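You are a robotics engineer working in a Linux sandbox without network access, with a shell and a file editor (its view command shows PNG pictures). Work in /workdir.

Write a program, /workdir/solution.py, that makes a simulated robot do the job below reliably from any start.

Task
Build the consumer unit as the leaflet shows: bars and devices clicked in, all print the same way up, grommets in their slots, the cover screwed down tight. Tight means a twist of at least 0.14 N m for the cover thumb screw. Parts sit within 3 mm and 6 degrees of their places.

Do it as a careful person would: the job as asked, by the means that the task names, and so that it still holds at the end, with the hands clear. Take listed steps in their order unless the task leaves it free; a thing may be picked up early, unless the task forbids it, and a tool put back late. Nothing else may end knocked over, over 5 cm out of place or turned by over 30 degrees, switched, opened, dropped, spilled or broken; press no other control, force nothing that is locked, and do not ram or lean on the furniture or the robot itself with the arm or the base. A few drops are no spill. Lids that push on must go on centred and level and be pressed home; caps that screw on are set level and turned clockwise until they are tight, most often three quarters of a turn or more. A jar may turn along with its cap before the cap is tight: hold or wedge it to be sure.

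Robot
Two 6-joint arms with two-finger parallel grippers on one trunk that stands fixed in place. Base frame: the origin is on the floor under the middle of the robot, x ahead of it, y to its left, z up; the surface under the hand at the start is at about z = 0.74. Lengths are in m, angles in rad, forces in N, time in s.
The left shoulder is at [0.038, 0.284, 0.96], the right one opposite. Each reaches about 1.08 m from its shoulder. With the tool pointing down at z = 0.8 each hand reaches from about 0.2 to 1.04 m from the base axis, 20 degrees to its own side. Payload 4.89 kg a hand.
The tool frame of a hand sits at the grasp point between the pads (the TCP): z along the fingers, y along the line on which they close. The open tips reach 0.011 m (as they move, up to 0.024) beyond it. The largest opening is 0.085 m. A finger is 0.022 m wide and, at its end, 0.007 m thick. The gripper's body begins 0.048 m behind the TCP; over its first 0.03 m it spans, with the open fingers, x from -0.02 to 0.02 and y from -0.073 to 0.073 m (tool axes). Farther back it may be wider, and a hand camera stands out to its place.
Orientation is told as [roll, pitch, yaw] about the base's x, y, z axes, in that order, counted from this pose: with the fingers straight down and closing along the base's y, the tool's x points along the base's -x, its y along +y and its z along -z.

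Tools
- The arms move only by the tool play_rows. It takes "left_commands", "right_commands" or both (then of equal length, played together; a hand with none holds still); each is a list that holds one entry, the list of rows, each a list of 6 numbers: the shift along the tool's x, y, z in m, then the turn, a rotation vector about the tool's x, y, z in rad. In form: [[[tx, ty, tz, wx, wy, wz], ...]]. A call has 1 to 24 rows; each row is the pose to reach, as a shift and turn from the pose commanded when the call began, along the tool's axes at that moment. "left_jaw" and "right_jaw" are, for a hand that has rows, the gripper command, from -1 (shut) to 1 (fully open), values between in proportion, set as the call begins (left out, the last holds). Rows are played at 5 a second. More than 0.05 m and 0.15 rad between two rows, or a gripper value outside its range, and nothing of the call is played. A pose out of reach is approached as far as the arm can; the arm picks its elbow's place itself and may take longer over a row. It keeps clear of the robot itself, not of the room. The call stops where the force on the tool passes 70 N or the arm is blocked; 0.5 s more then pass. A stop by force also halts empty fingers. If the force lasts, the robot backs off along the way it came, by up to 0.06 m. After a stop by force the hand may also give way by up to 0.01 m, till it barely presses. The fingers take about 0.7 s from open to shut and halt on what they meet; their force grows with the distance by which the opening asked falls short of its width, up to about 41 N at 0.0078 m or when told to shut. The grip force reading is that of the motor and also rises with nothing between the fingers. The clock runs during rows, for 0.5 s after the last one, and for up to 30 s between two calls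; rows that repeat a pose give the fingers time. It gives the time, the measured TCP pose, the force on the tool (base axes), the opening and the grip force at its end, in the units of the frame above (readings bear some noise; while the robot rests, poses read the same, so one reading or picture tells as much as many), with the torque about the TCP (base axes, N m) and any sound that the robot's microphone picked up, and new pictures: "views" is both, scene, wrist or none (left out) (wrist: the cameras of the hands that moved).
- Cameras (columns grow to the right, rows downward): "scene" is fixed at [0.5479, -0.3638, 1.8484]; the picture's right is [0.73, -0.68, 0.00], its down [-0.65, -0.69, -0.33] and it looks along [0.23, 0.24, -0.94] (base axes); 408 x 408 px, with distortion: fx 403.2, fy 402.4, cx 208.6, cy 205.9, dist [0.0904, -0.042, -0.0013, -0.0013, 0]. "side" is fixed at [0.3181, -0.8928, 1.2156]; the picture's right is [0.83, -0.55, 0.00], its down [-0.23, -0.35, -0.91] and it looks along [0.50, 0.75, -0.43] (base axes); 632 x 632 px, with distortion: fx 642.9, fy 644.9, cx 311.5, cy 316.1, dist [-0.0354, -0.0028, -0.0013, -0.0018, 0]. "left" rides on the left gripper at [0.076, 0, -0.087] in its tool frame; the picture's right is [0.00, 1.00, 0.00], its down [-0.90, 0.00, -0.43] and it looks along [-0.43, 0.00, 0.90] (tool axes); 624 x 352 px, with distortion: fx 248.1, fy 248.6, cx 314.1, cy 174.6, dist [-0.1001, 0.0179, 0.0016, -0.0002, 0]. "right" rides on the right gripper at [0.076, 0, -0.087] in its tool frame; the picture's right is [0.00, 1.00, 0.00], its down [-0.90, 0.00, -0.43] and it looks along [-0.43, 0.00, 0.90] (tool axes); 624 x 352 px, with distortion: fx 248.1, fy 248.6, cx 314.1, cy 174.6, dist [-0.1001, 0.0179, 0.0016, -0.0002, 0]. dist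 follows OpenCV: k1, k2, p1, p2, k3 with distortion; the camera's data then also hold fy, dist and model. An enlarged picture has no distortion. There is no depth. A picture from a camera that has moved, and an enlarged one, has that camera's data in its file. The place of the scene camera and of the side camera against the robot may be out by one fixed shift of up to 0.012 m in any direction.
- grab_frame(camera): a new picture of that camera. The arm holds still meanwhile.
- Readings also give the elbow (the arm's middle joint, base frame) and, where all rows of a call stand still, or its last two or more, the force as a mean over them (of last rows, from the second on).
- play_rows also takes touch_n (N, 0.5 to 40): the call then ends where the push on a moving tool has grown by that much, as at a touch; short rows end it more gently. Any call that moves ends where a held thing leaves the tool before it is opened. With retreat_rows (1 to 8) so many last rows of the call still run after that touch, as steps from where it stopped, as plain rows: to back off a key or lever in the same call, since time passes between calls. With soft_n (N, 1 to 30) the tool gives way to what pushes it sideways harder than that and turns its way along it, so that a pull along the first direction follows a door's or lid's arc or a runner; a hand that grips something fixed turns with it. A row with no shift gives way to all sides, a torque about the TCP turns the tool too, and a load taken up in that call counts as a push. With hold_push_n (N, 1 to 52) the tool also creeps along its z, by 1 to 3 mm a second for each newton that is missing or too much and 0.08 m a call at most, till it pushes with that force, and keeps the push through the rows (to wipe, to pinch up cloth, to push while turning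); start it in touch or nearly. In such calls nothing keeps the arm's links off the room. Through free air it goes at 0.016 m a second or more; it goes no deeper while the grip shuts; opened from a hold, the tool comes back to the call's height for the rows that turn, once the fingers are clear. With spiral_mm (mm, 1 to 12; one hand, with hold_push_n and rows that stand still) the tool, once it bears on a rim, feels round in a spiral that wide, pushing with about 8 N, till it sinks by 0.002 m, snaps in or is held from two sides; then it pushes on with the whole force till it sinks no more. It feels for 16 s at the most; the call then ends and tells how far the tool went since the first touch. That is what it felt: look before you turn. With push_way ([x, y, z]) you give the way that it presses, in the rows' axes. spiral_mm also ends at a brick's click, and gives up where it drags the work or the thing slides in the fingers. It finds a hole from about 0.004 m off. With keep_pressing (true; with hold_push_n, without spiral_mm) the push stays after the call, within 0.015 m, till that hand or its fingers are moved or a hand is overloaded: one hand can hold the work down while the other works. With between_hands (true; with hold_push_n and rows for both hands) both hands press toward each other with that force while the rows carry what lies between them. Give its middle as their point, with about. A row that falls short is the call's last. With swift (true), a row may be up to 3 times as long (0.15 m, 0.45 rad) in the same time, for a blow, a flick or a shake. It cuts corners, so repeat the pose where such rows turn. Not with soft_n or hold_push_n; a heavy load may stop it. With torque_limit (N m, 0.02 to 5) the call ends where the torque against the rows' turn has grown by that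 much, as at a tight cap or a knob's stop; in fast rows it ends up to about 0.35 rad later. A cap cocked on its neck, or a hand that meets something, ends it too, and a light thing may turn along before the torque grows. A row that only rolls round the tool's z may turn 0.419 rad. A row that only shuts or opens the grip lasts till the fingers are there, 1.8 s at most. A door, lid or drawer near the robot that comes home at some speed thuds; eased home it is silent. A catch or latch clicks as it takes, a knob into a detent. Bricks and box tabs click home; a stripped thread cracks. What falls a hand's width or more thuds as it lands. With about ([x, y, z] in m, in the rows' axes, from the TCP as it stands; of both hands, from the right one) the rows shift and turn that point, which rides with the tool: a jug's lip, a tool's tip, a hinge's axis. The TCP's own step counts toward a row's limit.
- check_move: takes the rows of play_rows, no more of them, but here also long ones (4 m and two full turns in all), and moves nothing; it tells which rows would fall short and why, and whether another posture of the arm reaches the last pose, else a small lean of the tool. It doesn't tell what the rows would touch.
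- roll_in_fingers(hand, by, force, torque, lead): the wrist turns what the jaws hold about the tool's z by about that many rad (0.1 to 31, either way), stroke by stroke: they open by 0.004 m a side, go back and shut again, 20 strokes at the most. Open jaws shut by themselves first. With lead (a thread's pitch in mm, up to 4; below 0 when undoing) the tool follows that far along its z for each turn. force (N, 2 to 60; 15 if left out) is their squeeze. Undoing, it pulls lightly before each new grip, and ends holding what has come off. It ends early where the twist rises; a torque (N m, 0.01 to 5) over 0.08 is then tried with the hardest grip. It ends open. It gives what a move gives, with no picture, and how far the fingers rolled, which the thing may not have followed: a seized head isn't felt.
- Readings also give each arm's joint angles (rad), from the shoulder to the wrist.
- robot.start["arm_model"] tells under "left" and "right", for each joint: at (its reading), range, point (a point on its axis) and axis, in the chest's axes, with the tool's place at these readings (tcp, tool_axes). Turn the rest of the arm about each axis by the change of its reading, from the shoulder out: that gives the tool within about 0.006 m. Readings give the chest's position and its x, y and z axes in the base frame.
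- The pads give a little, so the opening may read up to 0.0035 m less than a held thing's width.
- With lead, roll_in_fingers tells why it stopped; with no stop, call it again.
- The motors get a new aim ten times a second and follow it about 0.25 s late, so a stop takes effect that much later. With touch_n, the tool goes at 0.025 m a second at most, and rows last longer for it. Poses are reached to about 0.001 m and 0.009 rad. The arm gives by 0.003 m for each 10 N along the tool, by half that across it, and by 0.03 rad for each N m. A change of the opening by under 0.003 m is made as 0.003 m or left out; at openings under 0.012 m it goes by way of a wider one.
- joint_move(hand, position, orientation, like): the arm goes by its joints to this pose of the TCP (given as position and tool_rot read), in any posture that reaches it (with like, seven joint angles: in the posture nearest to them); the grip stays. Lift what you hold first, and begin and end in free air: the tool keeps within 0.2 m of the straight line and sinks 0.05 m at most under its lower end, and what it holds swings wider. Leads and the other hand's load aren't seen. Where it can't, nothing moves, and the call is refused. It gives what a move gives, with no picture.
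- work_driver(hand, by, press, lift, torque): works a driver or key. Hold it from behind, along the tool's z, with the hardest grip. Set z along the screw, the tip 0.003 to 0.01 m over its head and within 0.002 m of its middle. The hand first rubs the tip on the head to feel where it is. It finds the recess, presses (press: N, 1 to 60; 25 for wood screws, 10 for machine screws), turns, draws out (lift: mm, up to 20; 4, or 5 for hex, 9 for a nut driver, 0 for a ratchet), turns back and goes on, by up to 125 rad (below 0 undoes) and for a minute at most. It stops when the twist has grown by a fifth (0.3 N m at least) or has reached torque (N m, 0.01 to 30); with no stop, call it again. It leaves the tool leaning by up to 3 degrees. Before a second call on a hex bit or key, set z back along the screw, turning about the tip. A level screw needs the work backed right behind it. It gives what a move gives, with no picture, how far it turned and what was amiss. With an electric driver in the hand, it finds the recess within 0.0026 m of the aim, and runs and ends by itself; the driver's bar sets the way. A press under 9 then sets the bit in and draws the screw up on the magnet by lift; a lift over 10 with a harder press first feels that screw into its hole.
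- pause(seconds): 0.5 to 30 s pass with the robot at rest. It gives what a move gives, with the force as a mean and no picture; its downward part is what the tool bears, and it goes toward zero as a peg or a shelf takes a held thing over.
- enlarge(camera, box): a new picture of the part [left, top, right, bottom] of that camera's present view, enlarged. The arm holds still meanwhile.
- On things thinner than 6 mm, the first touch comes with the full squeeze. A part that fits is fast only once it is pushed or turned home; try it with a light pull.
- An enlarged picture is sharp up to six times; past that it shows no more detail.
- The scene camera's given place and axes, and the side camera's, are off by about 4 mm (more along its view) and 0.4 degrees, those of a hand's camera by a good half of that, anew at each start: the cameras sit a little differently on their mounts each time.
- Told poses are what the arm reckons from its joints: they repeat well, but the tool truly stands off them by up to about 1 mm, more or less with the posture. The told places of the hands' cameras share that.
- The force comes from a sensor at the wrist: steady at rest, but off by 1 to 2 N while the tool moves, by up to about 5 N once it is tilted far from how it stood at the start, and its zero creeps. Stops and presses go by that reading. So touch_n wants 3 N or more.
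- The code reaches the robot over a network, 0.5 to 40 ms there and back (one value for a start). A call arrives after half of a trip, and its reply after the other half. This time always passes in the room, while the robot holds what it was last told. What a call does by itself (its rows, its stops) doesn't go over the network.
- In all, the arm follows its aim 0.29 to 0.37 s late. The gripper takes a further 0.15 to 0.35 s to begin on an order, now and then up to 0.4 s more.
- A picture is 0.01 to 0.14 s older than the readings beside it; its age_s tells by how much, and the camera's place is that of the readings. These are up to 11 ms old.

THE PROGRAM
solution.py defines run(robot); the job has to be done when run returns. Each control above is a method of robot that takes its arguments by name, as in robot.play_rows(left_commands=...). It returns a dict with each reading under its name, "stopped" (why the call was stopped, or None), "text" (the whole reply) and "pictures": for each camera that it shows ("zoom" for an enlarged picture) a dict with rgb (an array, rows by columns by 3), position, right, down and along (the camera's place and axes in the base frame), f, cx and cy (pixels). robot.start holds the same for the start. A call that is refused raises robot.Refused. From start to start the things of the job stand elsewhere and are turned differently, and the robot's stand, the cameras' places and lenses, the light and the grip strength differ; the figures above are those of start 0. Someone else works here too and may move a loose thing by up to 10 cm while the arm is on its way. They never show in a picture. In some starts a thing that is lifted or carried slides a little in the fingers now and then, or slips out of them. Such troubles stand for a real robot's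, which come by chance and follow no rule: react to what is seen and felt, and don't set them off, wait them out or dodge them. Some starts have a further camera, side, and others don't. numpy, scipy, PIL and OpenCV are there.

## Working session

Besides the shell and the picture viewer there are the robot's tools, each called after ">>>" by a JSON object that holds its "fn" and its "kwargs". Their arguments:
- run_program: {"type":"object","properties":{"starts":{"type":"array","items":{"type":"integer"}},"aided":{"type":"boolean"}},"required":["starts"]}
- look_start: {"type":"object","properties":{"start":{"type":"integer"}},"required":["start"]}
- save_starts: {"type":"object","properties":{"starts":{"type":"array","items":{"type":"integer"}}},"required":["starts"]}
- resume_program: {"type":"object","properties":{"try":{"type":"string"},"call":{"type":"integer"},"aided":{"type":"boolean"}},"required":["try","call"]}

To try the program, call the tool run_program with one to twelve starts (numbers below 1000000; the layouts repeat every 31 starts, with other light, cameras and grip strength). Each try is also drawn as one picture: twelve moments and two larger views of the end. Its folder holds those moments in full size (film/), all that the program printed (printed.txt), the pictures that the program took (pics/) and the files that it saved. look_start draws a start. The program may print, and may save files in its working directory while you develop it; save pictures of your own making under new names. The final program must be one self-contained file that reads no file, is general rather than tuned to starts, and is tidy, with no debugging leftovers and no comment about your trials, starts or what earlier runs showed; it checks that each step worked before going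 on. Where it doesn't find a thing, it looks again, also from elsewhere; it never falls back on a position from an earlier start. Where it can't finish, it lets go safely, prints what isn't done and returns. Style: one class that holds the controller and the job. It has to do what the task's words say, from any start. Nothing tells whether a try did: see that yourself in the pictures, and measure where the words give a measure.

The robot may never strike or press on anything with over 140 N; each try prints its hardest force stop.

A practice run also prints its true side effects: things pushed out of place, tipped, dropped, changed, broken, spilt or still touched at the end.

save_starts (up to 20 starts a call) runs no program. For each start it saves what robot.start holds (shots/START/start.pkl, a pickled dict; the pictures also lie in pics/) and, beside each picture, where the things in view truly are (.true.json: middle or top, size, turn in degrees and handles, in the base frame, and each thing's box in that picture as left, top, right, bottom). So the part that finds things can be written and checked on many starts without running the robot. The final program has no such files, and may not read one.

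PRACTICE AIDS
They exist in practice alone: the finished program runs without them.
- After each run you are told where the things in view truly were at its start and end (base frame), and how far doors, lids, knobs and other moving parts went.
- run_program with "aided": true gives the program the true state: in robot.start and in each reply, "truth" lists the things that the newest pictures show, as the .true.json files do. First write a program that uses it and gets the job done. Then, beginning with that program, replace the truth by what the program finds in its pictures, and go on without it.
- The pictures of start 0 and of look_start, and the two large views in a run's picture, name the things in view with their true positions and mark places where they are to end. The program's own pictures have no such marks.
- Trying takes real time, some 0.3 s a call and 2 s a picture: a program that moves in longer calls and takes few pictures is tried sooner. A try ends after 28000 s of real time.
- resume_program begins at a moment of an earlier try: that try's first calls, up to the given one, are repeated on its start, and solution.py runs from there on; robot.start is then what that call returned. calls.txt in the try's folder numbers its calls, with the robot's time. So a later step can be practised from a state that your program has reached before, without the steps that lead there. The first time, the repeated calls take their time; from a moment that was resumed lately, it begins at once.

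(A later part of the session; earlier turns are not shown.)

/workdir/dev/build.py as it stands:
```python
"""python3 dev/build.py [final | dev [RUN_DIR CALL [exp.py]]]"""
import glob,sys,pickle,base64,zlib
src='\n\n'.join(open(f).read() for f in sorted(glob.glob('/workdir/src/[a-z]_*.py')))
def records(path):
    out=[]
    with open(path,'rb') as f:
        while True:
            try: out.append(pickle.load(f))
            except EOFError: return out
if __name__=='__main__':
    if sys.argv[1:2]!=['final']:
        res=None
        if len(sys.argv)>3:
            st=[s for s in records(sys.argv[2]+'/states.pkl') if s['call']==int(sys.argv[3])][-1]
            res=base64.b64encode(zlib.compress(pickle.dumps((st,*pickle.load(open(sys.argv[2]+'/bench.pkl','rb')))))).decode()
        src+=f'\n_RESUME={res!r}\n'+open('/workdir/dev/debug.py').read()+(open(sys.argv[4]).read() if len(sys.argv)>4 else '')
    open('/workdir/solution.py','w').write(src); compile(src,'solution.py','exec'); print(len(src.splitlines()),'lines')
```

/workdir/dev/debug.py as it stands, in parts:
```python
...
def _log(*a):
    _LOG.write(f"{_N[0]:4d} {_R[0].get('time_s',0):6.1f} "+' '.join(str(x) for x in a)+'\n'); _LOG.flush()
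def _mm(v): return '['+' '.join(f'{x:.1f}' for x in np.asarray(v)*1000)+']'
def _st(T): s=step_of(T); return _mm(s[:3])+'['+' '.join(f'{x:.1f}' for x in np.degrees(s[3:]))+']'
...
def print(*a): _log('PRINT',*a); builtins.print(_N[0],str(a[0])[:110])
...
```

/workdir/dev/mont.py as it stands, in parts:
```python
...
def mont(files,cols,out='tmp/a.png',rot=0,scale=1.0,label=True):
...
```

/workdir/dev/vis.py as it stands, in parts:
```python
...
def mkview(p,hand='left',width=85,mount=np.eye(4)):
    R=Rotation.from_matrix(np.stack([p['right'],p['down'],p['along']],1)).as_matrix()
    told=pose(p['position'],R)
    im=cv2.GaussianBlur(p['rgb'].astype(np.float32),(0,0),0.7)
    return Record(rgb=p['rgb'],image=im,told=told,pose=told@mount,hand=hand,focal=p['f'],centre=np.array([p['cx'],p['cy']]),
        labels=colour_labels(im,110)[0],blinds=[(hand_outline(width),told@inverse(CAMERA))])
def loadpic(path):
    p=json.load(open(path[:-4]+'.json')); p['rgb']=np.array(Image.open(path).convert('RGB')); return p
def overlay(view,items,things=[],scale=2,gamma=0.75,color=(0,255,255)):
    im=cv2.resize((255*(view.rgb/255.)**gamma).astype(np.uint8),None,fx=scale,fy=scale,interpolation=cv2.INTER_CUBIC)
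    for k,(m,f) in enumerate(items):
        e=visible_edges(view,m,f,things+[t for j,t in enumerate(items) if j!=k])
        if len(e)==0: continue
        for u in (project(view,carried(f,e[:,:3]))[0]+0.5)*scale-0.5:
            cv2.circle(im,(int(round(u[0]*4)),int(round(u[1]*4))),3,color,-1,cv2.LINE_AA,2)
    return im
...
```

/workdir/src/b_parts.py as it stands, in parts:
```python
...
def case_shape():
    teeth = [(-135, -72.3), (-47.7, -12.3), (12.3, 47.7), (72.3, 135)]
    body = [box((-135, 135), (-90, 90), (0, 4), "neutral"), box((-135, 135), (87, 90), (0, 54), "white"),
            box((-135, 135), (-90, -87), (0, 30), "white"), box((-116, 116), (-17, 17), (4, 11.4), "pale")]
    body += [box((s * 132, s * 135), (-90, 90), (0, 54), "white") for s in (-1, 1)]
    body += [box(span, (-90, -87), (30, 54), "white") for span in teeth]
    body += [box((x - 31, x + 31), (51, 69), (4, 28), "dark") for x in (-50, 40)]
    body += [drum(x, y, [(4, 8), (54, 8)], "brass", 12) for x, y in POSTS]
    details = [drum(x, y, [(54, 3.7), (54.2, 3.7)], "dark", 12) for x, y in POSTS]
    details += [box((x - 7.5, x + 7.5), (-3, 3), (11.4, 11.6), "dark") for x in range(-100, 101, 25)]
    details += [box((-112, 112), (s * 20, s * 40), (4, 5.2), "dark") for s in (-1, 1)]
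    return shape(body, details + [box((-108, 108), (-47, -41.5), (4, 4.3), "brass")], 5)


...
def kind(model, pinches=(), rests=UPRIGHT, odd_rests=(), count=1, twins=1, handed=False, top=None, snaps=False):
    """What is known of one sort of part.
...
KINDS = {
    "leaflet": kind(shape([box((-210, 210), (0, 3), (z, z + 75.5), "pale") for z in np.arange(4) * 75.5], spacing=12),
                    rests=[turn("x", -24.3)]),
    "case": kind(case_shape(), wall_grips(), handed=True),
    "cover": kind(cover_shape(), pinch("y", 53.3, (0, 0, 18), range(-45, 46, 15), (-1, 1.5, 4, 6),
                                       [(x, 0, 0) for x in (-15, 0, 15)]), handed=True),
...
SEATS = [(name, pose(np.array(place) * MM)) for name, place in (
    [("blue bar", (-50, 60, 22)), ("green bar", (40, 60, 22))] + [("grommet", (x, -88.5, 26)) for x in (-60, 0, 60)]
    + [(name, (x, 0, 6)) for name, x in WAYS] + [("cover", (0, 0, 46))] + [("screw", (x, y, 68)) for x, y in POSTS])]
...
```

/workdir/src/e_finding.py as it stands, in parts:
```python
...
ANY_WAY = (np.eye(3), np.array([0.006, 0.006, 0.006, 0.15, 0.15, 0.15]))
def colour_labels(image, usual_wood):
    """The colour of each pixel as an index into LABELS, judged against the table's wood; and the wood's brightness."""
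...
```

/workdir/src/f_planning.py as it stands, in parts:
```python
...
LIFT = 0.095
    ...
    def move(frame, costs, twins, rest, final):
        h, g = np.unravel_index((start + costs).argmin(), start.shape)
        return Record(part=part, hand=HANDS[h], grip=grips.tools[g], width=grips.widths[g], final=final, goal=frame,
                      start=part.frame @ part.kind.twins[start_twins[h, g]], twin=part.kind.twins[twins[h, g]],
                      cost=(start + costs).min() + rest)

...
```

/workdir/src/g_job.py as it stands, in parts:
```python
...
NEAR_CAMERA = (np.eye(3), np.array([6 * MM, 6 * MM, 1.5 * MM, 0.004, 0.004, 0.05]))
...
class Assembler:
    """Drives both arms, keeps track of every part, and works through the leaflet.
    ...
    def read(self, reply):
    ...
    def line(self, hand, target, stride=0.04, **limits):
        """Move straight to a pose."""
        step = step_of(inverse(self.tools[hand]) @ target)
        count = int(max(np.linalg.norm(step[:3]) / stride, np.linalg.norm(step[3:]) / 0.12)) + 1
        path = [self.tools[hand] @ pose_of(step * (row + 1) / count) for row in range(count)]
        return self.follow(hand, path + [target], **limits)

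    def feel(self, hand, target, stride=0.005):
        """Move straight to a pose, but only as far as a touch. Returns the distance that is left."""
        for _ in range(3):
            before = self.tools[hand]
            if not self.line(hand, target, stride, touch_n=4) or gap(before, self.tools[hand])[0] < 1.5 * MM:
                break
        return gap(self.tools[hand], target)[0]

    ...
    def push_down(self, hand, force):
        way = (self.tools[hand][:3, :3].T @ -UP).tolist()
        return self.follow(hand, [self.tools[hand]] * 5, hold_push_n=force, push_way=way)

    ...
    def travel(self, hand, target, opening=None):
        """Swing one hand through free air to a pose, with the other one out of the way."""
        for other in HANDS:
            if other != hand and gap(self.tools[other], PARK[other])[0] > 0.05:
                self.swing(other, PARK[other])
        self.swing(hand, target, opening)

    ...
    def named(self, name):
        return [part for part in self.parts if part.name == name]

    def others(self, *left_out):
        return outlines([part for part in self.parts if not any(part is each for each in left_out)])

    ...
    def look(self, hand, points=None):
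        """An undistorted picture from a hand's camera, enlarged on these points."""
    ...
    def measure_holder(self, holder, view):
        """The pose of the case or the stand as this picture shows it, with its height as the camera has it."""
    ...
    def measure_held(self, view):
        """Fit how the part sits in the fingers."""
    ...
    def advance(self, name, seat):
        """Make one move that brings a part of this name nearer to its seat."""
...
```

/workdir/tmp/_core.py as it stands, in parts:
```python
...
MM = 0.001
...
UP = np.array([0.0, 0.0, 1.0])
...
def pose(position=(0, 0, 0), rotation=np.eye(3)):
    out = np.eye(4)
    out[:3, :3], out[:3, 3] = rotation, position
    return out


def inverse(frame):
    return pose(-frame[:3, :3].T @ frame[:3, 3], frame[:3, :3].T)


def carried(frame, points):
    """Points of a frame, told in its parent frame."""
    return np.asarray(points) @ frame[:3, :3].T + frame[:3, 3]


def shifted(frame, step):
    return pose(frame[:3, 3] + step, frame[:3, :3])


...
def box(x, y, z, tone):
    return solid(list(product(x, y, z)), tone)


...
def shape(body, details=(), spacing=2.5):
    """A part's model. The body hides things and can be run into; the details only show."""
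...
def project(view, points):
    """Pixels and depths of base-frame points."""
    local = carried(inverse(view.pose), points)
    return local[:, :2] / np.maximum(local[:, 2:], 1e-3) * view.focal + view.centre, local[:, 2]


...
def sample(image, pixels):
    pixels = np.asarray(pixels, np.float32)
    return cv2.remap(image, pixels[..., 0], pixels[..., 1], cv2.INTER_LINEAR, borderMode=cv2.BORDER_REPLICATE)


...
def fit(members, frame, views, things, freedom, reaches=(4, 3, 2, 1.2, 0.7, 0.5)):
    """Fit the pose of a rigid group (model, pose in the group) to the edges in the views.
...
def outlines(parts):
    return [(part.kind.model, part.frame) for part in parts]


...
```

```bash
cd /workdir && sed -n 1,200p runs/012_start1/log.txt | cut -c1-170 | grep -v "confirm #.* True\|Traceback\|File \"\|^ *~\|^    " | head -75
```

```text
  30   39.7 survey 110 s; missing [] ['[2.4 -0.4 -1.9][-0.1 0.2 0.0]', '[0.7 -0.9 -1.9][0.4 -0.0 0.2]'] case ['[849.8 29.6 740.0][-0.0 -0.0 -90.0]']
  30   39.7 == blue bar [-50.0 60.0 22.0] real 110
  30   39.7 move blue bar right w 56 tilt 0 > 0 cost 20.2  from [801.2 -222.5 747.0] tip [0.0 -3.0 13.0]
  39   87.6  grasp True width 0.056 F [-0.2, 0.0, 0.1] err [0.8 0.6 -0.3][0.0 -0.1 0.1]
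  42   91.7  held #16 0.84 [-0.1 0.4 -0.4][-0.7 -0.0 -0.0]
  46  100.5  feel calls 2 off [0.3 0.4 2.2] F [0.1, 0.3, 0.5]
  48  103.7 == blue bar [-50.0 60.0 22.0] real 162
  48  103.7 move blue bar left w 56 tilt -30 > 60 cost 11.5  from [646.9 47.6 747.0] tip [0.0 0.9 13.5]
  57  122.5  grasp True width 0.056 F [1.2, -1.0, 0.0] err [-0.4 0.3 0.3][0.1 0.1 -0.5]
  61  131.1  held #19 0.73 [0.1 0.2 -0.4][0.5 -0.2 -0.5]
  64  138.5  feel calls 1 off [0.1 -0.3 -0.1] F [2.4, -0.5, 0.5]
  66  141.9 == blue bar [-50.0 60.0 22.0] real 200
  66  141.9 move blue bar left w 56 tilt 15 > 15 cost 2.6 final from [657.0 426.0 740.0] tip [0.0 -3.3 12.0]
  74  153.8  grasp True width 0.056 F [0.8, -0.2, 0.1] err [-0.3 -0.9 0.2][0.1 -0.2 0.0]
  78  165.8  held #22 0.84 [0.2 -0.0 -0.2][-0.3 0.0 -0.0]
  78  165.8  holder #22 0.86 451 [0.6 -0.8 0.2][0.0 -0.0 -0.0]
  81  171.2  held #23 0.78 [-0.0 -0.0 -0.4][-0.8 -0.0 0.1]
  81  171.2  holder #23 0.83 414 [-0.2 0.2 -0.3][-0.0 0.0 -0.0]
  82  172.4  feel calls 1 off [-0.1 -0.2 0.8] F [1.0, 0.5, -0.9]
  84  175.5  feel calls 2 off [0.6 -0.2 7.2] F [2.0, 0.1, 1.0]
  86  176.5  held #24 0.79 [0.1 0.1 -0.0][0.4 0.0 -0.1]
  86  176.5  holder #24 0.84 419 [-0.1 -0.2 -0.2][-0.0 -0.0 0.0]
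  87  177.8  feel calls 1 off [-0.1 0.3 -0.1] F [1.0, 0.0, -0.8]
  89  180.9  feel calls 2 off [0.4 0.5 7.0] F [2.2, 0.3, -0.1]
  91  181.9  held #25 0.79 [-0.1 -0.1 -0.3][-0.3 -0.0 0.0]
  91  181.9  holder #25 0.82 417 [0.1 0.2 -0.4][-0.1 0.0 0.0]
  92  183.2  feel calls 1 off [-0.1 1.1 -0.4] F [0.8, 0.3, -0.4]
  94  186.2  feel calls 2 off [0.8 0.3 6.9] F [1.4, 0.1, 0.6]
  96  187.2  held #26 0.81 [0.2 -0.0 0.0][0.1 0.0 -0.1]
  96  187.2  holder #26 0.85 417 [-0.2 -0.0 -0.4][-0.0 -0.0 0.0]
  97  188.7  feel calls 1 off [0.0 -0.1 0.2] F [0.6, -0.2, -0.9]
 100  193.2  feel calls 3 off [0.2 -0.2 3.8] F [1.0, 0.3, 1.0]
 101  194.8   ! play_rows snap 
 101  194.8  push 20 [0.0 0.6 -1.5] F [-4.7, 2.6, 18.3] w 0.056
 102  196.5  push 2 [0.0 0.0 0.0] F [-0.4, 0.7, 2.7] w 0.056
 105  200.3  holder #27 0.87 406 [0.4 -0.3 -0.8][-0.0 -0.0 0.1]
 105  200.3  misfit [0.2 -2.1 0.8][0.6 -0.1 -0.2] snapped True
 108  206.5  feel calls 2 off [-0.0 0.2 19.6] F [0.7, -0.1, 0.6]
 109  208.1  push 2 [0.0 -0.1 -0.1] F [1.2, -0.1, 2.7] w 0.0
 111  209.7  holder #28 0.86 295 [0.1 -0.0 -0.5][-0.0 -0.0 -0.0]
 111  209.7  misfit [0.7 -1.8 3.3][5.6 0.4 -0.1] snapped True
 114  215.2  feel calls 2 off [-0.2 0.2 17.3] F [0.7, 0.0, 1.0]
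 115  216.8  push 2 [0.0 0.0 -0.1] F [1.2, 0.1, 2.5] w 0.0
 117  218.4  holder #29 0.84 299 [-0.1 0.0 -0.5][-0.0 -0.0 -0.0]
 117  218.4  misfit [0.8 -1.5 4.3][9.0 0.1 -0.1] snapped True
 117  218.4 PRINT Looking again: the blue bar is not home in its seat.
 148  258.9 survey 38 s; missing [] ['[2.4 -0.4 -1.9][-0.1 0.2 0.0]', '[0.7 -0.9 -1.9][0.4 -0.0 0.2]'] case ['[849.2 29.0 740.0][0.0 -0.0 -89.9]']
 148  258.9 == blue bar [-50.0 60.0 22.0] real 324
 148  258.9 move blue bar left w 56 tilt 6 > 15 cost 2.9 final from [907.3 77.6 766.5] tip [0.0 -3.3 12.0]
 158  282.9  grasp True width 0.056 F [0.1, 0.6, 0.0] err [0.4 -0.7 -0.1][-0.1 0.0 0.2]
 159  284.7   ! play_rows pop 
 161  286.0  held #46 0.72 [0.1 -1.1 -1.8][-6.3 0.0 0.0]
 161  286.0  holder #46 0.86 451 [0.0 -0.6 -0.5][-0.0 -0.0 -0.0]
 164  291.4  held #47 0.78 [-0.3 0.2 -0.8][-1.7 -0.0 -0.0]
 164  291.4  holder #47 0.81 420 [-0.5 -0.1 -0.2][-0.1 -0.0 -0.0]
 165  292.7  feel calls 1 off [0.1 0.2 0.6] F [0.4, -0.2, -0.3]
 167  295.6  feel calls 2 off [0.5 -0.1 10.9] F [1.4, 0.1, 0.1]
 169  296.6  held #48 0.75 [0.1 0.3 -0.4][-0.6 0.0 -0.0]
 169  296.6  holder #48 0.79 414 [0.1 -0.2 -0.1][-0.1 -0.0 0.0]
 170  297.9  feel calls 1 off [0.3 0.1 0.2] F [0.5, 0.0, -0.2]
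 172  300.7  feel calls 2 off [0.9 0.3 10.0] F [1.3, 0.1, -0.1]
 174  301.7  held #49 0.77 [0.0 0.0 -0.4][-0.3 -0.1 0.1]
 174  301.7  holder #49 0.82 409 [0.2 -0.0 -0.3][-0.1 -0.0 0.0]
 175  302.9  feel calls 1 off [-0.8 0.3 -0.3] F [0.3, 0.3, -0.6]
 177  305.8  feel calls 2 off [0.8 0.0 9.8] F [1.3, -0.1, 0.0]
 179  306.8  held #50 0.78 [0.0 0.3 -0.7][0.2 -0.0 0.0]
 179  306.8  holder #50 0.81 392 [-0.1 -0.2 -0.3][-0.1 0.0 -0.0]
 180  308.2  feel calls 1 off [0.2 0.8 -0.6] F [0.6, 0.2, -0.4]
 182  311.3  feel calls 2 off [0.6 0.0 7.8] F [1.4, 0.3, 0.4]
 184  312.3  held #51 0.78 [0.3 0.3 -0.4][-0.1 -0.1 0.1]
 184  312.3  holder #51 0.83 427 [0.0 0.0 -0.1][-0.1 -0.0 0.1]
 185  313.6  feel calls 1 off [0.1 0.8 0.2] F [0.7, 0.3, -0.7]
 187  316.5  feel calls 2 off [0.9 0.1 9.0] F [1.7, 0.4, 0.2]
 189  317.5  held #52 0.79 [0.1 0.1 -0.3][-0.3 0.0 -0.0]
 189  317.5  holder #52 0.83 414 [-0.0 -0.2 -0.1][-0.1 -0.0 0.0]
```

```bash
cd /workdir && grep -n "PRINT\|misfit\| move \|survey\|  !" runs/012_start2/log.txt | cut -c1-210 | head -50; echo; grep -n "PRINT\|misfit\| move \|survey" runs/012_start3/log.txt | cut -c1-150 | head -70
```

```text
1:  30   39.0 survey 109 s; missing [] ['[-1.0 0.3 -1.6][-0.1 0.2 -0.1]', '[-0.5 -2.8 -1.4][-0.2 0.1 0.1]'] case ['[890.3 117.1 740.0][-0.0 -0.0 -92.0]']
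3:  30   39.0 move blue bar right w 56 tilt -30 > 60 cost 11.8  from [743.7 -228.4 747.0] tip [0.0 0.9 13.5]
10:  46  102.0 move blue bar left w 56 tilt -15 > -15 cost 2.9 final from [660.0 123.0 740.0] tip [0.0 3.3 12.0]
33:  82  156.7   ! play_rows snap 
37:  86  162.4  misfit [0.3 1.5 0.6][-0.9 -0.2 -0.5] snapped True
39:  86  162.4 move green bar right w 25 tilt 15 > 15 cost 22.6  from [901.2 -300.7 747.0] tip [-0.3 1.0 12.3]
46: 105  203.2 move green bar right w 56 tilt -30 > 60 cost 12.3  from [712.9 -347.6 747.0] tip [0.0 0.9 13.5]
50: 115  223.6   ! play_rows  stopped in row 11 (right hand): the held thing left the tool; the commanded pose is now the measured one
51: 115  223.6 PRINT Looking again: the right arm did not get through: stopped in row 11 (right hand): the held thing left the tool; the commanded pose is now the measured one.
53: 148  269.6 survey 46 s; missing [] ['[-1.0 0.3 -1.6][-0.1 0.2 -0.1]', '[-0.5 -2.8 -1.4][-0.2 0.1 0.1]'] case ['[890.0 117.2 740.0][-0.0 -0.0 -91.9]']
55: 148  269.6 PRINT Looking again: there is no way to take the green bar.
56: 180  318.1 survey 44 s; missing [] ['[-1.0 0.3 -1.6][-0.1 0.2 -0.1]', '[-0.5 -2.8 -1.4][-0.2 0.1 0.1]'] case ['[890.0 117.5 740.0][-0.0 -0.0 -91.9]']
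58: 180  318.1 move green bar right w 25 tilt 30 > 30 cost 26.8  from [700.7 -197.2 747.0] tip [1.0 1.7 12.3]
65: 197  356.7 move green bar left w 56 tilt -30 > 60 cost 12.0  from [673.7 116.8 747.0] tip [0.0 0.9 13.5]
72: 215  395.6 move green bar left w 56 tilt -15 > -15 cost 3.1 final from [705.0 378.0 740.0] tip [0.0 3.3 12.0]
76: 225  414.4   ! play_rows thud stopped in row 6 (left hand): the held thing left the tool; the commanded pose is now the measured one
77: 227  417.3 PRINT Looking again: the green bar slipped out of the fingers.
79: 258  458.3 survey 42 s; missing [] ['[-1.0 0.3 -1.6][-0.1 0.2 -0.1]', '[-0.5 -2.8 -1.4][-0.2 0.1 0.1]'] case ['[890.0 117.2 740.0][-0.0 -0.0 -91.9]']
81: 258  458.3 move green bar left w 56 tilt -30 > 60 cost 12.0  from [694.0 388.5 747.0] tip [0.0 0.9 13.5]
88: 275  498.9 move green bar left w 56 tilt -15 > -15 cost 3.1 final from [705.0 378.0 740.0] tip [0.0 3.3 12.0]
111: 310  551.0   ! play_rows snap 
115: 314  556.3  misfit [0.2 1.4 -0.2][-0.1 0.1 0.3] snapped True
117: 314  556.3 move grommet left w 12 tilt 0 > 0 cost 2.0 final from [713.1 470.0 740.0] tip [0.0 0.0 11.0]
138: 345  604.2  misfit [0.5 0.1 -1.4][0.1 -0.5 -0.1] snapped False
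140: 345  604.2 move grommet left w 12 tilt 0 > 0 cost 2.0 final from [730.3 561.3 740.0] tip [0.0 0.0 11.0]
154: 367  641.2  misfit [0.3 0.2 -1.6][0.4 -0.6 0.7] snapped False
156: 367  641.2 move grommet left w 12 tilt 0 > 0 cost 2.1 final from [704.1 101.2 740.0] tip [0.0 0.0 11.0]
160: 376  654.2   ! play_rows  stopped in row 6 (left hand): the held thing left the tool; the commanded pose is now the measured one
161: 378  655.8 PRINT Looking again: the grommet slipped out of the fingers.
163: 409  698.4 survey 48 s; missing [] ['[-1.0 0.3 -1.6][-0.1 0.2 -0.1]', '[-0.5 -2.8 -1.4][-0.2 0.1 0.1]'] case ['[889.2 117.2 740.0][-0.0 -0.0 -92.2]']
165: 409  698.4 move grommet left w 12 tilt 0 > 0 cost 2.1 final from [705.8 100.8 740.0] tip [0.0 0.0 11.0]
178: 433  749.2  misfit [-0.4 0.2 0.3][-0.1 -1.2 0.0] snapped False
180: 433  749.2 move isolator right w 45 tilt -30 > 60 cost 8.3  from [1112.0 -324.3 757.7] tip [-5.2 0.0 58.0]
187: 451  790.1 move isolator left w 36 tilt 0 > 0 cost 0.9 final from [693.0 96.0 740.0] tip [0.0 0.0 36.0]
191: 462  813.4   ! play_rows  stopped in row 7 (left hand): the held thing left the tool; the commanded pose is now the measured one
192: 462  813.4 PRINT Looking again: the left arm did not get through: stopped in row 7 (left hand): the held thing left the tool; the commanded pose is now the measured one.
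194: 493  855.5 survey 42 s; missing ['isolator'] ['[-1.0 0.3 -1.6][-0.1 0.2 -0.1]', '[-0.5 -2.8 -1.4][-0.2 0.1 0.1]'] case ['[889.1 117.1 740.0][0.0 0.0 -92.2]']
196: 493  855.5 PRINT Looking again: the isolator is not found.
197: 526  915.2 survey 52 s; missing ['isolator'] ['[-1.0 0.3 -1.6][-0.1 0.2 -0.1]', '[-0.5 -2.8 -1.4][-0.2 0.1 0.1]'] case ['[889.2 117.2 740.0][0.0 -0.0 -92.2]']
199: 526  915.2 PRINT Looking again: the isolator is not found.
200: 558  967.2 survey 46 s; missing ['isolator'] ['[-1.0 0.3 -1.6][-0.1 0.2 -0.1]', '[-0.5 -2.8 -1.4][-0.2 0.1 0.1]'] case ['[889.2 117.4 740.0][0.0 -0.0 -92.2]']
202: 558  967.2 PRINT Looking again: the isolator is not found.
203: 590 1016.1 survey 49 s; missing ['isolator'] ['[-1.0 0.3 -1.6][-0.1 0.2 -0.1]', '[-0.5 -2.8 -1.4][-0.2 0.1 0.1]'] case ['[889.4 117.3 740.0][0.0 -0.0 -92.1]']
205: 590 1016.1 PRINT Looking again: the isolator is not found.
206: 623 1077.2 survey 58 s; missing ['isolator'] ['[-1.0 0.3 -1.6][-0.1 0.2 -0.1]', '[-0.5 -2.8 -1.4][-0.2 0.1 0.1]'] case ['[889.3 117.0 740.0][0.0 -0.0 -92.2]']
208: 623 1077.2 PRINT Looking again: the isolator is not found.
209: 655 1125.9 survey 49 s; missing ['isolator'] ['[-1.0 0.3 -1.6][-0.1 0.2 -0.1]', '[-0.5 -2.8 -1.4][-0.2 0.1 0.1]'] case ['[889.3 117.5 740.0][0.0 -0.0 -92.2]']
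211: 655 1125.9 PRINT Looking again: the isolator is not found.
212: 687 1176.1 survey 52 s; missing ['isolator'] ['[-1.0 0.3 -1.6][-0.1 0.2 -0.1]', '[-0.5 -2.8 -1.4][-0.2 0.1 0.1]'] case ['[889.2 117.3 740.0][0.0 -0.0 -92.1]']
214: 687 1176.1 PRINT Looking again: the isolator is not found.

1:  30   39.8 survey 103 s; missing [] ['[0.1 -0.6 3.0][-0.2 -0.2 0.1]', '[-0.7 -1.1 -0.0][-0.0 0.4 -0.1]'] case ['[854.0 141.2 740.0][0.0 -0.0 -93.0]
3:  30   39.8 move blue bar right w 56 tilt -30 > 60 cost 11.7  from [612.1 -84.5 747.0] tip [0.0 0.9 13.5]
10:  46   98.5 move blue bar left w 14 tilt 0 > 0 cost 2.6 final from [624.0 195.0 740.0] tip [0.0 0.0 9.0]
37:  86  159.6  misfit [-0.8 2.1 2.1][1.0 1.8 0.0] snapped True
41:  92  168.5  misfit [-1.0 2.1 2.9][0.9 1.5 -0.1] snapped True
45:  98  177.3  misfit [-1.1 2.1 3.1][1.0 0.7 0.0] snapped True
46:  98  177.3 PRINT Looking again: the blue bar is not home in its seat.
47: 129  217.0 survey 38 s; missing [] ['[0.1 -0.6 3.0][-0.2 -0.2 0.1]', '[-0.7 -1.1 -0.0][-0.0 0.4 -0.1]'] case ['[852.9 141.1 740.0][0.0 0.0 -92.7]'
49: 129  217.0 move blue bar left w 56 tilt -1 > 0 cost 2.4 final from [917.5 188.4 765.1] tip [0.0 0.0 10.0]
65: 153  261.4  misfit [0.2 1.7 0.9][0.9 -0.6 -0.5] snapped True
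67: 153  261.4 move green bar right w 56 tilt 0 > 0 cost 21.0  from [676.7 -148.9 747.0] tip [0.0 -3.0 13.0]
74: 171  304.1 move green bar right w 56 tilt -30 > 60 cost 11.8  from [624.1 -3.9 747.0] tip [0.0 0.9 13.5]
81: 187  335.2 move green bar left w 56 tilt -15 > -15 cost 2.8 final from [624.0 -162.0 740.0] tip [0.0 3.3 12.0]
103: 221  388.5  misfit [-0.1 1.6 0.5][0.5 -0.3 -0.3] snapped True
105: 221  388.5 move grommet left w 12 tilt 0 > 0 cost 1.9 final from [694.1 399.6 740.0] tip [0.0 0.0 11.0]
122: 249  433.8  misfit [-0.1 0.2 -0.6][0.5 -0.1 -0.1] snapped False
124: 249  433.8 move grommet left w 12 tilt 0 > 0 cost 2.0 final from [632.2 143.6 740.0] tip [0.0 0.0 11.0]
145: 281  484.5  misfit [0.6 -0.1 -0.8][-1.0 -0.1 -0.7] snapped False
147: 281  484.5 move grommet left w 12 tilt 0 > 0 cost 2.0 final from [724.2 251.4 740.0] tip [0.0 0.0 11.0]
160: 304  521.9  misfit [-0.0 -0.3 -0.3][1.3 -0.2 -0.2] snapped False
162: 304  521.9 move isolator right w 45 tilt -30 > 60 cost 5.8 final from [998.2 -328.3 757.8] tip [-8.6 0.0 59.5]
176: 327  565.5  misfit [-0.5 -0.2 -0.6][0.4 0.2 0.5] snapped True
178: 327  565.5 move RCD right w 45 tilt -30 > 60 cost 5.8 final from [767.7 -334.4 757.7] tip [-6.0 0.0 61.0]
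193: 352  615.0  misfit [-0.1 -0.0 -0.1][0.4 0.1 0.0] snapped True
195: 352  615.0 move red breaker right w 45 tilt 30 > 30 cost 5.2 final from [991.3 -158.6 740.0] tip [4.5 0.0 49.2]
210: 375  653.1  misfit [-0.2 0.0 0.4][0.4 0.4 0.1] snapped True
212: 375  653.1 move yellow breaker left w 45 tilt 0 > 0 cost 2.7 final from [653.1 -207.7 740.0] tip [6.0 0.0 48.0]
227: 399  699.0  misfit [0.0 -0.0 -0.0][0.1 -0.0 0.3] snapped True
229: 399  699.0 move blue breaker left w 45 tilt 0 > 0 cost 2.8 final from [799.0 -57.3 740.0] tip [6.0 0.0 48.0]
244: 422  739.2  misfit [-0.2 -0.2 1.6][-0.3 -0.5 -0.2] snapped True
246: 422  739.2 move blue breaker right w 45 tilt 30 > 30 cost 4.4 final from [780.0 -232.2 740.0] tip [4.5 0.0 49.2]
260: 445  779.9  misfit [0.2 0.1 0.5][0.3 -0.4 0.0] snapped True
262: 445  779.9 move green breaker left w 45 tilt 15 > 15 cost 3.5 final from [773.6 -126.7 740.0] tip [10.3 0.0 52.2]
276: 468  823.3  misfit [-0.2 0.1 0.4][0.3 -0.6 0.1] snapped True
278: 468  823.3 move green breaker right w 45 tilt 15 > 15 cost 3.7 final from [794.5 -178.3 740.0] tip [6.7 0.0 48.3]
292: 491  863.3  misfit [0.2 -0.1 1.1][-0.1 -0.5 -0.2] snapped True
294: 491  863.3 move blank right w 45 tilt 15 > 15 cost 4.0 final from [941.0 -67.1 740.0] tip [-6.7 0.0 48.3]
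309: 514  900.4  misfit [-0.5 -0.1 0.3][-0.1 0.3 0.0] snapped True
311: 514  900.4 move blank right w 45 tilt 30 > -60 cost 9.9 final from [636.2 -0.7 748.7] tip [-0.8 0.0 58.0]
326: 537  942.3  misfit [0.5 0.0 0.0][-0.2 -0.7 0.3] snapped True
327: 537  942.3 move case left w 3 tilt 0 > 0 cost 0  from [852.5 140.1 740.0] tip [-112.0 -88.5 40.0]
331: 546  961.1 PRINT Looking again: the fingers met something on their way to the case.
332: 578 1001.5 survey 36 s; missing [] ['[0.1 -0.6 3.0][-0.2 -0.2 0.1]', '[-0.7 -1.1 -0.0][-0.0 0.4 -0.1]'] case ['[852.5 141.7 740.0][-0.0 0.0 -92.7
333: 578 1001.5 move case left w 3 tilt 45 > 45 cost 0  from [852.5 141.7 740.0] tip [92.8 88.5 41.2]
339: 591 1029.8 move cover left w 53 tilt 0 > 0 cost 6.0 final from [879.7 456.5 740.0] tip [0.0 0.0 12.0]
352: 613 1069.4  misfit [-0.1 0.5 0.6][0.0 0.2 0.1] snapped False
354: 613 1069.4 move screw left w 20 tilt -30 > 60 cost 16.6  from [673.8 462.2 750.0] tip [-1.7 0.0 5.0]
365: 631 1104.3 move screw left w 20 tilt 0 > 0 cost 6.8 final from [680.6 279.3 758.0] tip [0.0 0.0 2.5]
```

```bash
cd /workdir; ls runs/012_start1/pics | head -5; ls runs/012_start1/pics | wc -l; cat dev/mont.py; cat > dev/show.py <<'E'
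"""python3 dev/show.py RUN n [n..] [-raw] : looks with the believed parts drawn in"""
from vis import *
from build import records
def run_views(run):
    files=sorted(glob.glob(f'/workdir/runs/{run}/pics/*zoom*.png'),key=lambda f:int(os.path.basename(f).split('_')[0]))
    return files,records(f'/workdir/runs/{run}/looks.pkl')
def get_view(files,looks,n):
    st=looks[n]; h=st['hand']; mounts=looks[max(n,min(15,len(looks)-1))]['mounts']
    v=mkview(loadpic(files[n]),h,round(st['widths'][h]*1000),mounts[h]); v.labels=colour_labels(v.image,st['wood'][h])[0]; return v
def parts_of(st): return [Record(name=n,kind=KINDS[n],frame=F,seat=None if i is None else SEATS[i][1],shunned=[]) for n,F,i in st['parts']]
if __name__=='__main__':
    files,looks=run_views(sys.argv[1]); ims=[]
    for n in map(int,[a for a in sys.argv[2:] if a[0]!='-']):
        v=get_view(files,looks,n); st=looks[min(n+1,len(looks)-1)] if '-next' in sys.argv else looks[n]
        ims.append(overlay(v,[] if '-raw' in sys.argv else outlines(parts_of(st)),scale=1))
    Image.fromarray(np.vstack([np.hstack([np.pad(i,((0,max(j.shape[0] for j in ims)-i.shape[0]),(0,max(j.shape[1] for j in ims)-i.shape[1]),(0,0))) for i in (ims+[ims[0]*0])[k:k+2]]) for k in range(0,len(ims),2)]) if len(ims)>1 else ims[0]).save('/workdir/tmp/v.png')
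E
cd dev && python3 show.py 012_start1 22 23 27 28 -raw && python3 -c "
from PIL import Image; print(Image.open('/workdir/tmp/v.png').size)"; grep " held" ../runs/012_start2/log.txt | cut -c1-100 | awk '{print}' | head -60 | grep -v "\[-\?0\.[0-9] -\?0\.[0-9] -\?[01]\.[0-9]\]\[-\?[01]\.[0-9] -\?[01]\.[0-9] -\?[01]\.[0-9]\]"
```

```text
000_left.json
000_left.png
000_right.json
000_right.png
000_scene.json
116
import sys
from PIL import Image, ImageDraw
def mont(files,cols,out='tmp/a.png',rot=0,scale=1.0,label=True):
    ims=[(Image.open(f) if isinstance(f,str) else Image.fromarray(f)).convert('RGB').rotate(rot) for f in files]
    ims=[i.resize((int(i.width*scale),int(i.height*scale)),Image.LANCZOS) for i in ims]
    w=max(i.width for i in ims);h=max(i.height for i in ims)
    W=Image.new('RGB',(w*cols,h*((len(ims)+cols-1)//cols)))
    for k,i in enumerate(ims):
        if label and isinstance(files[k],str): ImageDraw.Draw(i).text((2,2),files[k].split('/')[-1][:-4],fill=(255,255,0))
        W.paste(i,(w*(k%cols),h*(k//cols)))
    W.save(out)
if __name__=='__main__':
    mont(sys.argv[4:],int(sys.argv[1]),rot=int(sys.argv[2]),scale=float(sys.argv[3]))
(1248, 700)
 115  223.6   ! play_rows  stopped in row 11 (right hand): the held thing left the tool; the command
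 115  223.6 PRINT Looking again: the right arm did not get through: stopped in row 11 (right hand): 
 225  414.4   ! play_rows thud stopped in row 6 (left hand): the held thing left the tool; the comma
 356  622.2  held #101 0.81 [1.0 0.1 0.1][0.1 0.4 0.0]
 376  654.2   ! play_rows  stopped in row 6 (left hand): the held thing left the tool; the commanded
 462  813.4   ! play_rows  stopped in row 7 (left hand): the held thing left the tool; the commanded
 462  813.4 PRINT Looking again: the left arm did not get through: stopped in row 7 (left hand): the
```

View /workdir/tmp/v.png

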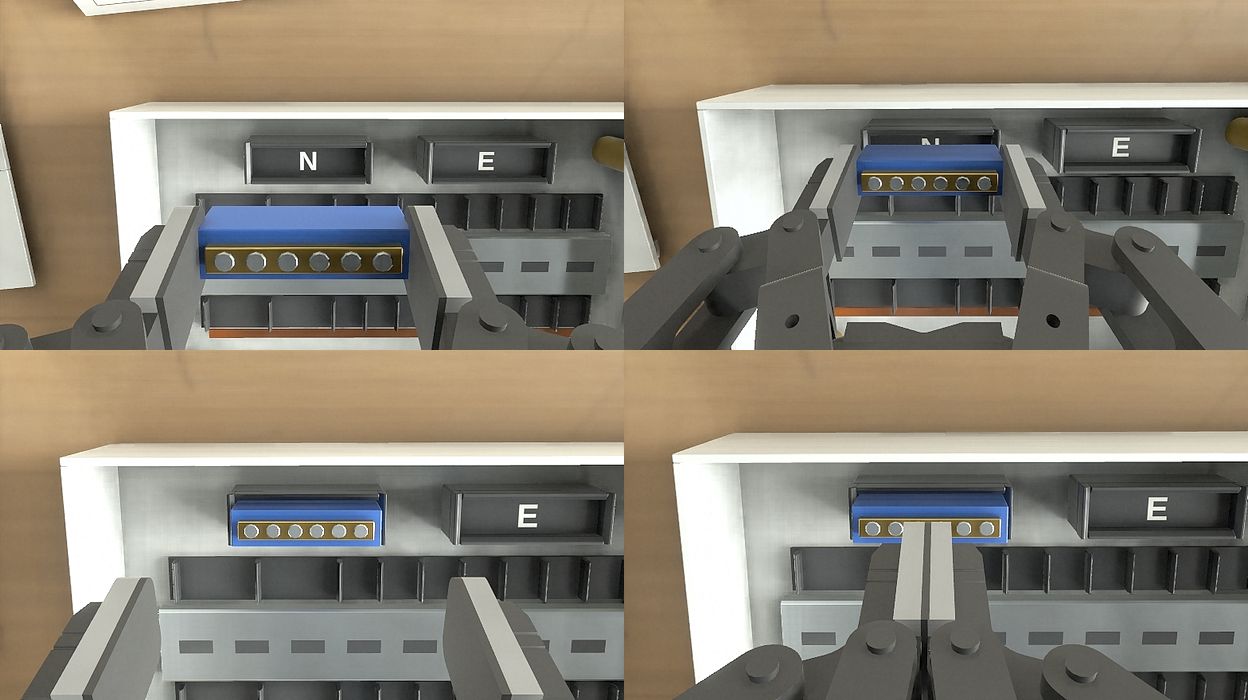

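```bash
cd /workdir/dev && cat > t_rect.py <<'E'
from show import *
def rectify(v,F,z,xr,yr,s=5):
    xs=np.arange(xr[0],xr[1],1/s); ys=np.arange(yr[1],yr[0],-1/s); X,Y=np.meshgrid(xs,ys)
    P=carried(F,np.stack([X,Y,0*X+z],-1).reshape(-1,3)*MM); px=project(v,P)[0].reshape(X.shape+(2,))
    im=(255*(sample(v.rgb,px)/255.)**0.6).astype(np.uint8).copy()
    for x in range(int(np.ceil(xr[0]/10))*10,xr[1],10): cv2.line(im,(int((x-xr[0])*s),0),(int((x-xr[0])*s),8),(255,0,0)); cv2.putText(im,str(x),(int((x-xr[0])*s)+1,18),0,0.33,(255,0,0))
    for y in range(int(np.ceil(yr[0]/5))*5,yr[1],5): cv2.line(im,(0,int((yr[1]-y)*s)),(12,int((yr[1]-y)*s)),(255,0,0)); cv2.putText(im,str(y),(13,int((yr[1]-y)*s)+3),0,0.33,(255,0,0))
    return im
if __name__=='__main__':
    files,looks=run_views('012_start1'); ims=[]
    for n in (22,27):
        v=get_view(files,looks,n); F=[p for p in parts_of(looks[n+1]) if p.name=='case'][0].frame
        print(carried(inverse(F),v.pose[:3,3])/MM)
        ims.append(rectify(v,F,28,(-95,85),(44,80),6))
    ims.append(rectify(v,F,11.4,(-125,55),(-25,45),6))
    Image.fromarray(np.vstack(ims)).save('/workdir/tmp/v.png')
E
python3 t_rect.py
```

```text
[-49.6109 110.1011 255.0087]
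[-47.4859 112.7952 251.6788]
```

View /workdir/tmp/v.png

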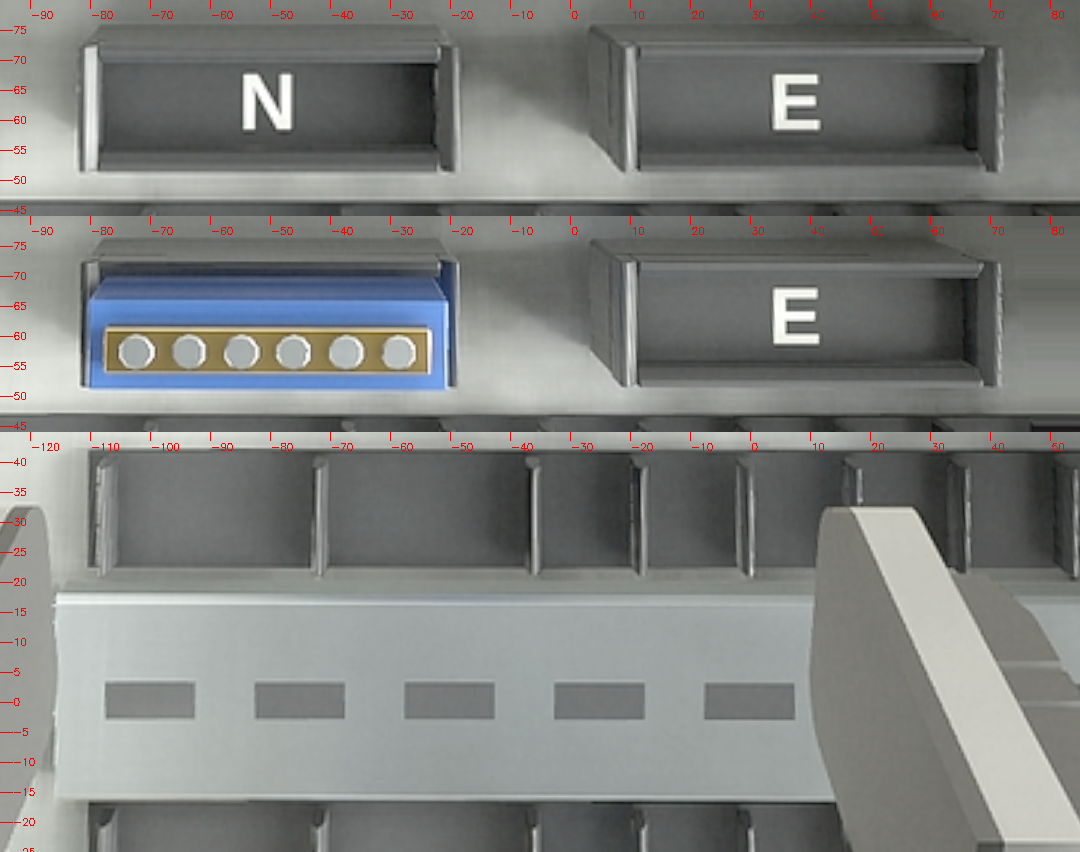

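```bash
cd /workdir && python3 - <<'E'
import re
p='src/b_parts.py'; s=open(p).read()
s=s.replace('box((x - 31, x + 31), (51, 69), (4, 28), "dark")','box((x - 31.4, x + 31.4), (51.7, 72.3), (4, 28), "dark")')
s=s.replace('(-50, 60, 22)','(-50, 62, 22)').replace('(40, 60, 22)','(40, 62, 22)')
s=s.replace('box((-112, 112), (s * 20, s * 40), (4, 5.2), "dark")','box((-110, 110), (s * 20.5, s * 40.5), (4, 6), "dark")')
open(p,'w').write(s)
E
cat > dev/exp_screw.py <<'E'
def _screw(s,move,seat):
    hand,part,case=move.hand,move.part,s.named('case')[0]
    def head(): return _mm(carried(inverse(case.frame),(s.tools[hand]@inverse(move.grip))[:3,3]))
    def rd(): return [_R[0][hand+k] for k in('_wrist_force','_torque','_width')]
    def see(tag):
        v=s.look(hand,carried(case.frame@seat,np.array(list(product((-.03,.03),(-.03,.03),(-.02,.02))))))
        F=fit([(part.kind.model,np.eye(4))],s.tools[hand]@inverse(move.grip),[v],s.others(part),ANY_WAY); C=s.named('cover')[0]
        G=fit([(C.kind.model,np.eye(4))],C.frame,[v],s.others(C),NEAR_CAMERA)
        _log(tag,f'#{v.n}','tool says',head(),'seen on cover',_st(inverse(G)@F),'cover',_st(inverse(C.frame)@G))
    s.travel(hand,shifted(case.frame@seat@move.twin@move.grip,LIFT*UP))
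    v=s.look(hand); s.measure_held(v); s.measure_holder(case,v)
    T=case.frame@seat@move.twin@move.grip
    s.line(hand,shifted(T,0.02*UP)); see('above')
    s.feel(hand,shifted(T,-0.013*UP),2*MM); _log('touch',head(),rd()); see('touch')
    s.push_down(hand,5); _log('pushed',head(),rd(),_R[0]['hand'] if 0 else _R[0][hand+'_joint angles'])
    s.held=None
    for k in range(3):
        r=s.read(s.robot.roll_in_fingers(hand=hand,by=6.28,torque=0.2,lead=0.8))
        _log('roll',head(),rd(),r['text'][:330].replace('\n',' | '),{k:v for k,v in r.items() if not k.startswith(('left','right','chest','text','pict'))}); see('rolled')
    raise SystemExit
def _EXP(a):
    Assembler.screw_in=_screw
    a.advance(*SEATS[-2])
E
python3 dev/build.py dev runs/012_start0 549 dev/exp_screw.py
```

```text
1495 lines
```

>>> {"fn": "resume_program", "kwargs": {"try": "012_start0", "call": 549}}

```text
start 0: the program ran to its end; ended at 1114 s after 23 calls; force stops 0; side effects: none; picture: runs/013_start0/film.png
truly, at the start (base frame, m): consumer unit case middle [0.846, -0.007, 0.767], turned -90.0 degrees; cable entry grommet middle [0.68, 0.428, 0.754], turned -22.0 degrees; cable entry grommet middle [0.671, 0.288, 0.754], turned 132.0 degrees; cable entry grommet middle [0.612, 0.06, 0.754], turned -50.0 degrees; consumer unit cover middle [0.841, 0.303, 0.751], turned -106.0 degrees; main isolator middle [1.0, -0.438, 0.758], turned -128.0 degrees; residual current device middle [0.64, -0.264, 0.758], turned 28.0 degrees; red plug-on breaker middle [0.949, -0.314, 0.777], turned -81.0 degrees; yellow plug-on breaker middle [0.822, -0.392, 0.777], turned -84.0 degrees; blue plug-on breaker middle [0.8, -0.225, 0.777], turned -90.0 degrees; blue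 plug-on breaker middle [0.763, -0.326, 0.777], turned -97.0 degrees; green plug-on breaker middle [0.927, -0.253, 0.777], turned -71.0 degrees; green plug-on breaker middle [0.791, -0.277, 0.777], turned -88.0 degrees; grey way blank middle [0.672, -0.123, 0.749], turned 4.0 degrees; grey way blank middle [0.763, -0.53, 0.749], turned 18.0 degrees; blue neutral bar middle [0.711, -0.421, 0.747], turned -179.0 degrees
truly, at the end (base frame, m): consumer unit case middle [0.837, -0.015, 0.767], turned -90.0 degrees; cable entry grommet middle [0.748, 0.045, 0.78], turned -90.0 degrees; cable entry grommet middle [0.748, -0.015, 0.78], turned 90.0 degrees; cable entry grommet middle [0.748, -0.075, 0.78], turned -90.0 degrees; consumer unit cover middle [0.837, -0.015, 0.797], turned -90.0 degrees; main isolator middle [0.836, 0.075, 0.783], turned -89.0 degrees; residual current device middle [0.837, 0.039, 0.783], turned -90.0 degrees; red plug-on breaker middle [0.837, 0.012, 0.783], turned -90.0 degrees; yellow plug-on breaker middle [0.837, -0.006, 0.783], turned -90.0 degrees; blue plug-on breaker middle [0.837, -0.042, 0.783], turned -90.0 degrees; blue plug-on breaker middle [0.837, -0.024, 0.783], turned -90.0 degrees; green plug-on breaker middle [0.837, -0.078, 0.783], turned -90.0 degrees; green plug-on breaker middle [0.837, -0.06, 0.783], turned -90.0 degrees; grey way blank middle [0.837, -0.114, 0.779], turned -90.0 degrees; grey way blank middle [0.837, -0.096, 0.779], turned -90.0 degrees; blue neutral bar middle [0.899, 0.035, 0.775], turned 90.0 degrees
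seated 16 real 1155
```

```bash
cd /workdir && cut -c1-700 runs/013_start0/log.txt; ls runs/013_start0/pics | tail -3; cd dev; python3 - <<'E'
from vis import *
fs=sorted(glob.glob('/workdir/runs/013_start0/pics/*zoom*.png'))[-5:]
mont([fs[0],fs[1],fs[2],fs[4]],2,'/workdir/tmp/v.png',scale=0.8)
E
```

```text
 549  999.9 == screw [-112.0 -64.0 68.0] real 971
 549  999.9 move screw left w 20 tilt 0 > 0 cost 6.9 final from [679.7 129.6 758.0] tip [0.0 0.0 2.5]
 551 1005.8  confirm #0 screw True 0.61 [0.2 -0.3 -0.0][-0.0 -0.0 -0.4]
 554 1010.9  confirm #1 screw True 0.61 [0.0 -0.1 -0.0][0.0 -0.0 -0.2]
 557 1015.1  grasp True width 0.0201 F [-0.9, 0.0, 1.6] err [-0.3 -0.3 -0.7][0.2 -0.2 -0.2]
 560 1020.3  held #2 0.65 [0.1 -0.0 -0.6][-0.0 0.3 0.0]
 560 1020.3  holder #2 0.92 97 [0.3 0.7 -0.3][0.1 0.1 0.2]
 562 1022.0 above #3 tool says [-111.6 -63.5 87.7] seen on cover [-110.5 -63.5 39.1][0.8 5.6 -0.5] cover [0.3 -0.1 0.2][0.0 0.0 -0.1]
 564 1027.0  feel calls 2 off [-0.3 0.2 6.7] F [-0.5, 0.2, 2.0]
 564 1027.0 touch [-112.2 -64.2 61.7] [[-0.5, 0.2, 2.0], [-0.04, -0.09, -0.02], 0.0201]
 565 1027.0 touch #4 tool says [-112.2 -64.2 61.7] seen on cover [-111.5 -64.3 13.1][0.7 6.5 -0.7] cover [0.3 0.6 0.4][0.0 0.0 0.2]
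 566 1028.8  push 5 [0.0 0.0 0.0] F [-1.1, 0.8, 6.0] w 0.0201
 566 1028.8 pushed [-112.2 -64.1 61.7] [[-1.1, 0.8, 6.0], [-0.04, -0.02, -0.01], 0.0201] [0.253, 0.843, 0.0, 1.183, 2.032, 1.569, -1.316]
 567 1056.9 roll [-112.9 -64.2 61.7] [[-0.5, 1.2, 1.2], [-0.16, -0.06, -0.07], 0.0291] time_s: 1056.9 | left_position: [0.7724, 0.0969, 0.8291] | left_tool_rot: [-0.002, 0.004, -1.562] | left_wrist_force: [-0.5, 1.2, 1.2] | left_mean force: [-0.34, 1.23, 0.57] | left_torque: [-0.16, -0.06, -0.07] | left_width: 0.0291 | left_finger_force: 0.1 | left_joint angles: [0.255, 0.846, 0.0, 1.173, 2.016, 1.574, -1.309] | left_elbow: [0.366, {'stopped': None, 'time_s': 1056.9, 'fingers rolled': 6.283, 'strokes': 3}
 568 1056.9 rolled #5 tool says [-112.9 -64.2 61.7] seen on cover [-112.0 -64.4 12.8][0.1 6.8 -0.1] cover [-0.1 0.7 0.5][0.0 0.0 0.2]
 569 1085.1 roll [-112.4 -64.3 61.5] [[-0.9, 0.6, 0.7], [-0.07, -0.14, -0.05], 0.0291] time_s: 1085.1 | left_position: [0.7723, 0.0967, 0.8289] | left_tool_rot: [0.0, -0.004, -1.559] | left_wrist_force: [-0.9, 0.6, 0.7] | left_mean force: [-0.81, 0.71, 0.87] | left_torque: [-0.07, -0.14, -0.05] | left_width: 0.0291 | left_finger_force: 0.0 | left_joint angles: [0.253, 0.845, 0.0, 1.178, 2.025, 1.567, -1.306] | left_elbow: [0.366, 0 {'stopped': None, 'time_s': 1085.1, 'fingers rolled': 6.283, 'strokes': 3}
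 570 1085.1 rolled #6 tool says [-112.4 -64.3 61.5] seen on cover [-111.8 -64.4 11.9][0.2 6.9 0.2] cover [-0.2 0.4 0.7][0.0 0.0 0.1]
 571 1113.6 roll [-112.9 -64.1 60.8] [[-0.7, 0.6, 1.2], [-0.08, -0.12, -0.04], 0.0291] time_s: 1113.6 | left_position: [0.7725, 0.097, 0.8282] | left_tool_rot: [-0.002, 0.002, -1.56] | left_wrist_force: [-0.7, 0.6, 1.2] | left_mean force: [-0.5, 0.65, 1.26] | left_torque: [-0.08, -0.12, -0.04] | left_width: 0.0291 | left_finger_force: 0.1 | left_joint angles: [0.253, 0.846, 0.0, 1.175, 2.019, 1.573, -1.307] | left_elbow: [0.366, 0. {'stopped': None, 'time_s': 1113.6, 'fingers rolled': 6.283, 'strokes': 3}
 572 1113.6 rolled #7 tool says [-112.9 -64.1 60.8] seen on cover [-111.9 -64.4 11.1][0.2 6.9 0.2] cover [-0.3 -0.1 0.7][0.0 0.0 0.0]
623_zoom.png
625_zoom.json
625_zoom.png
```

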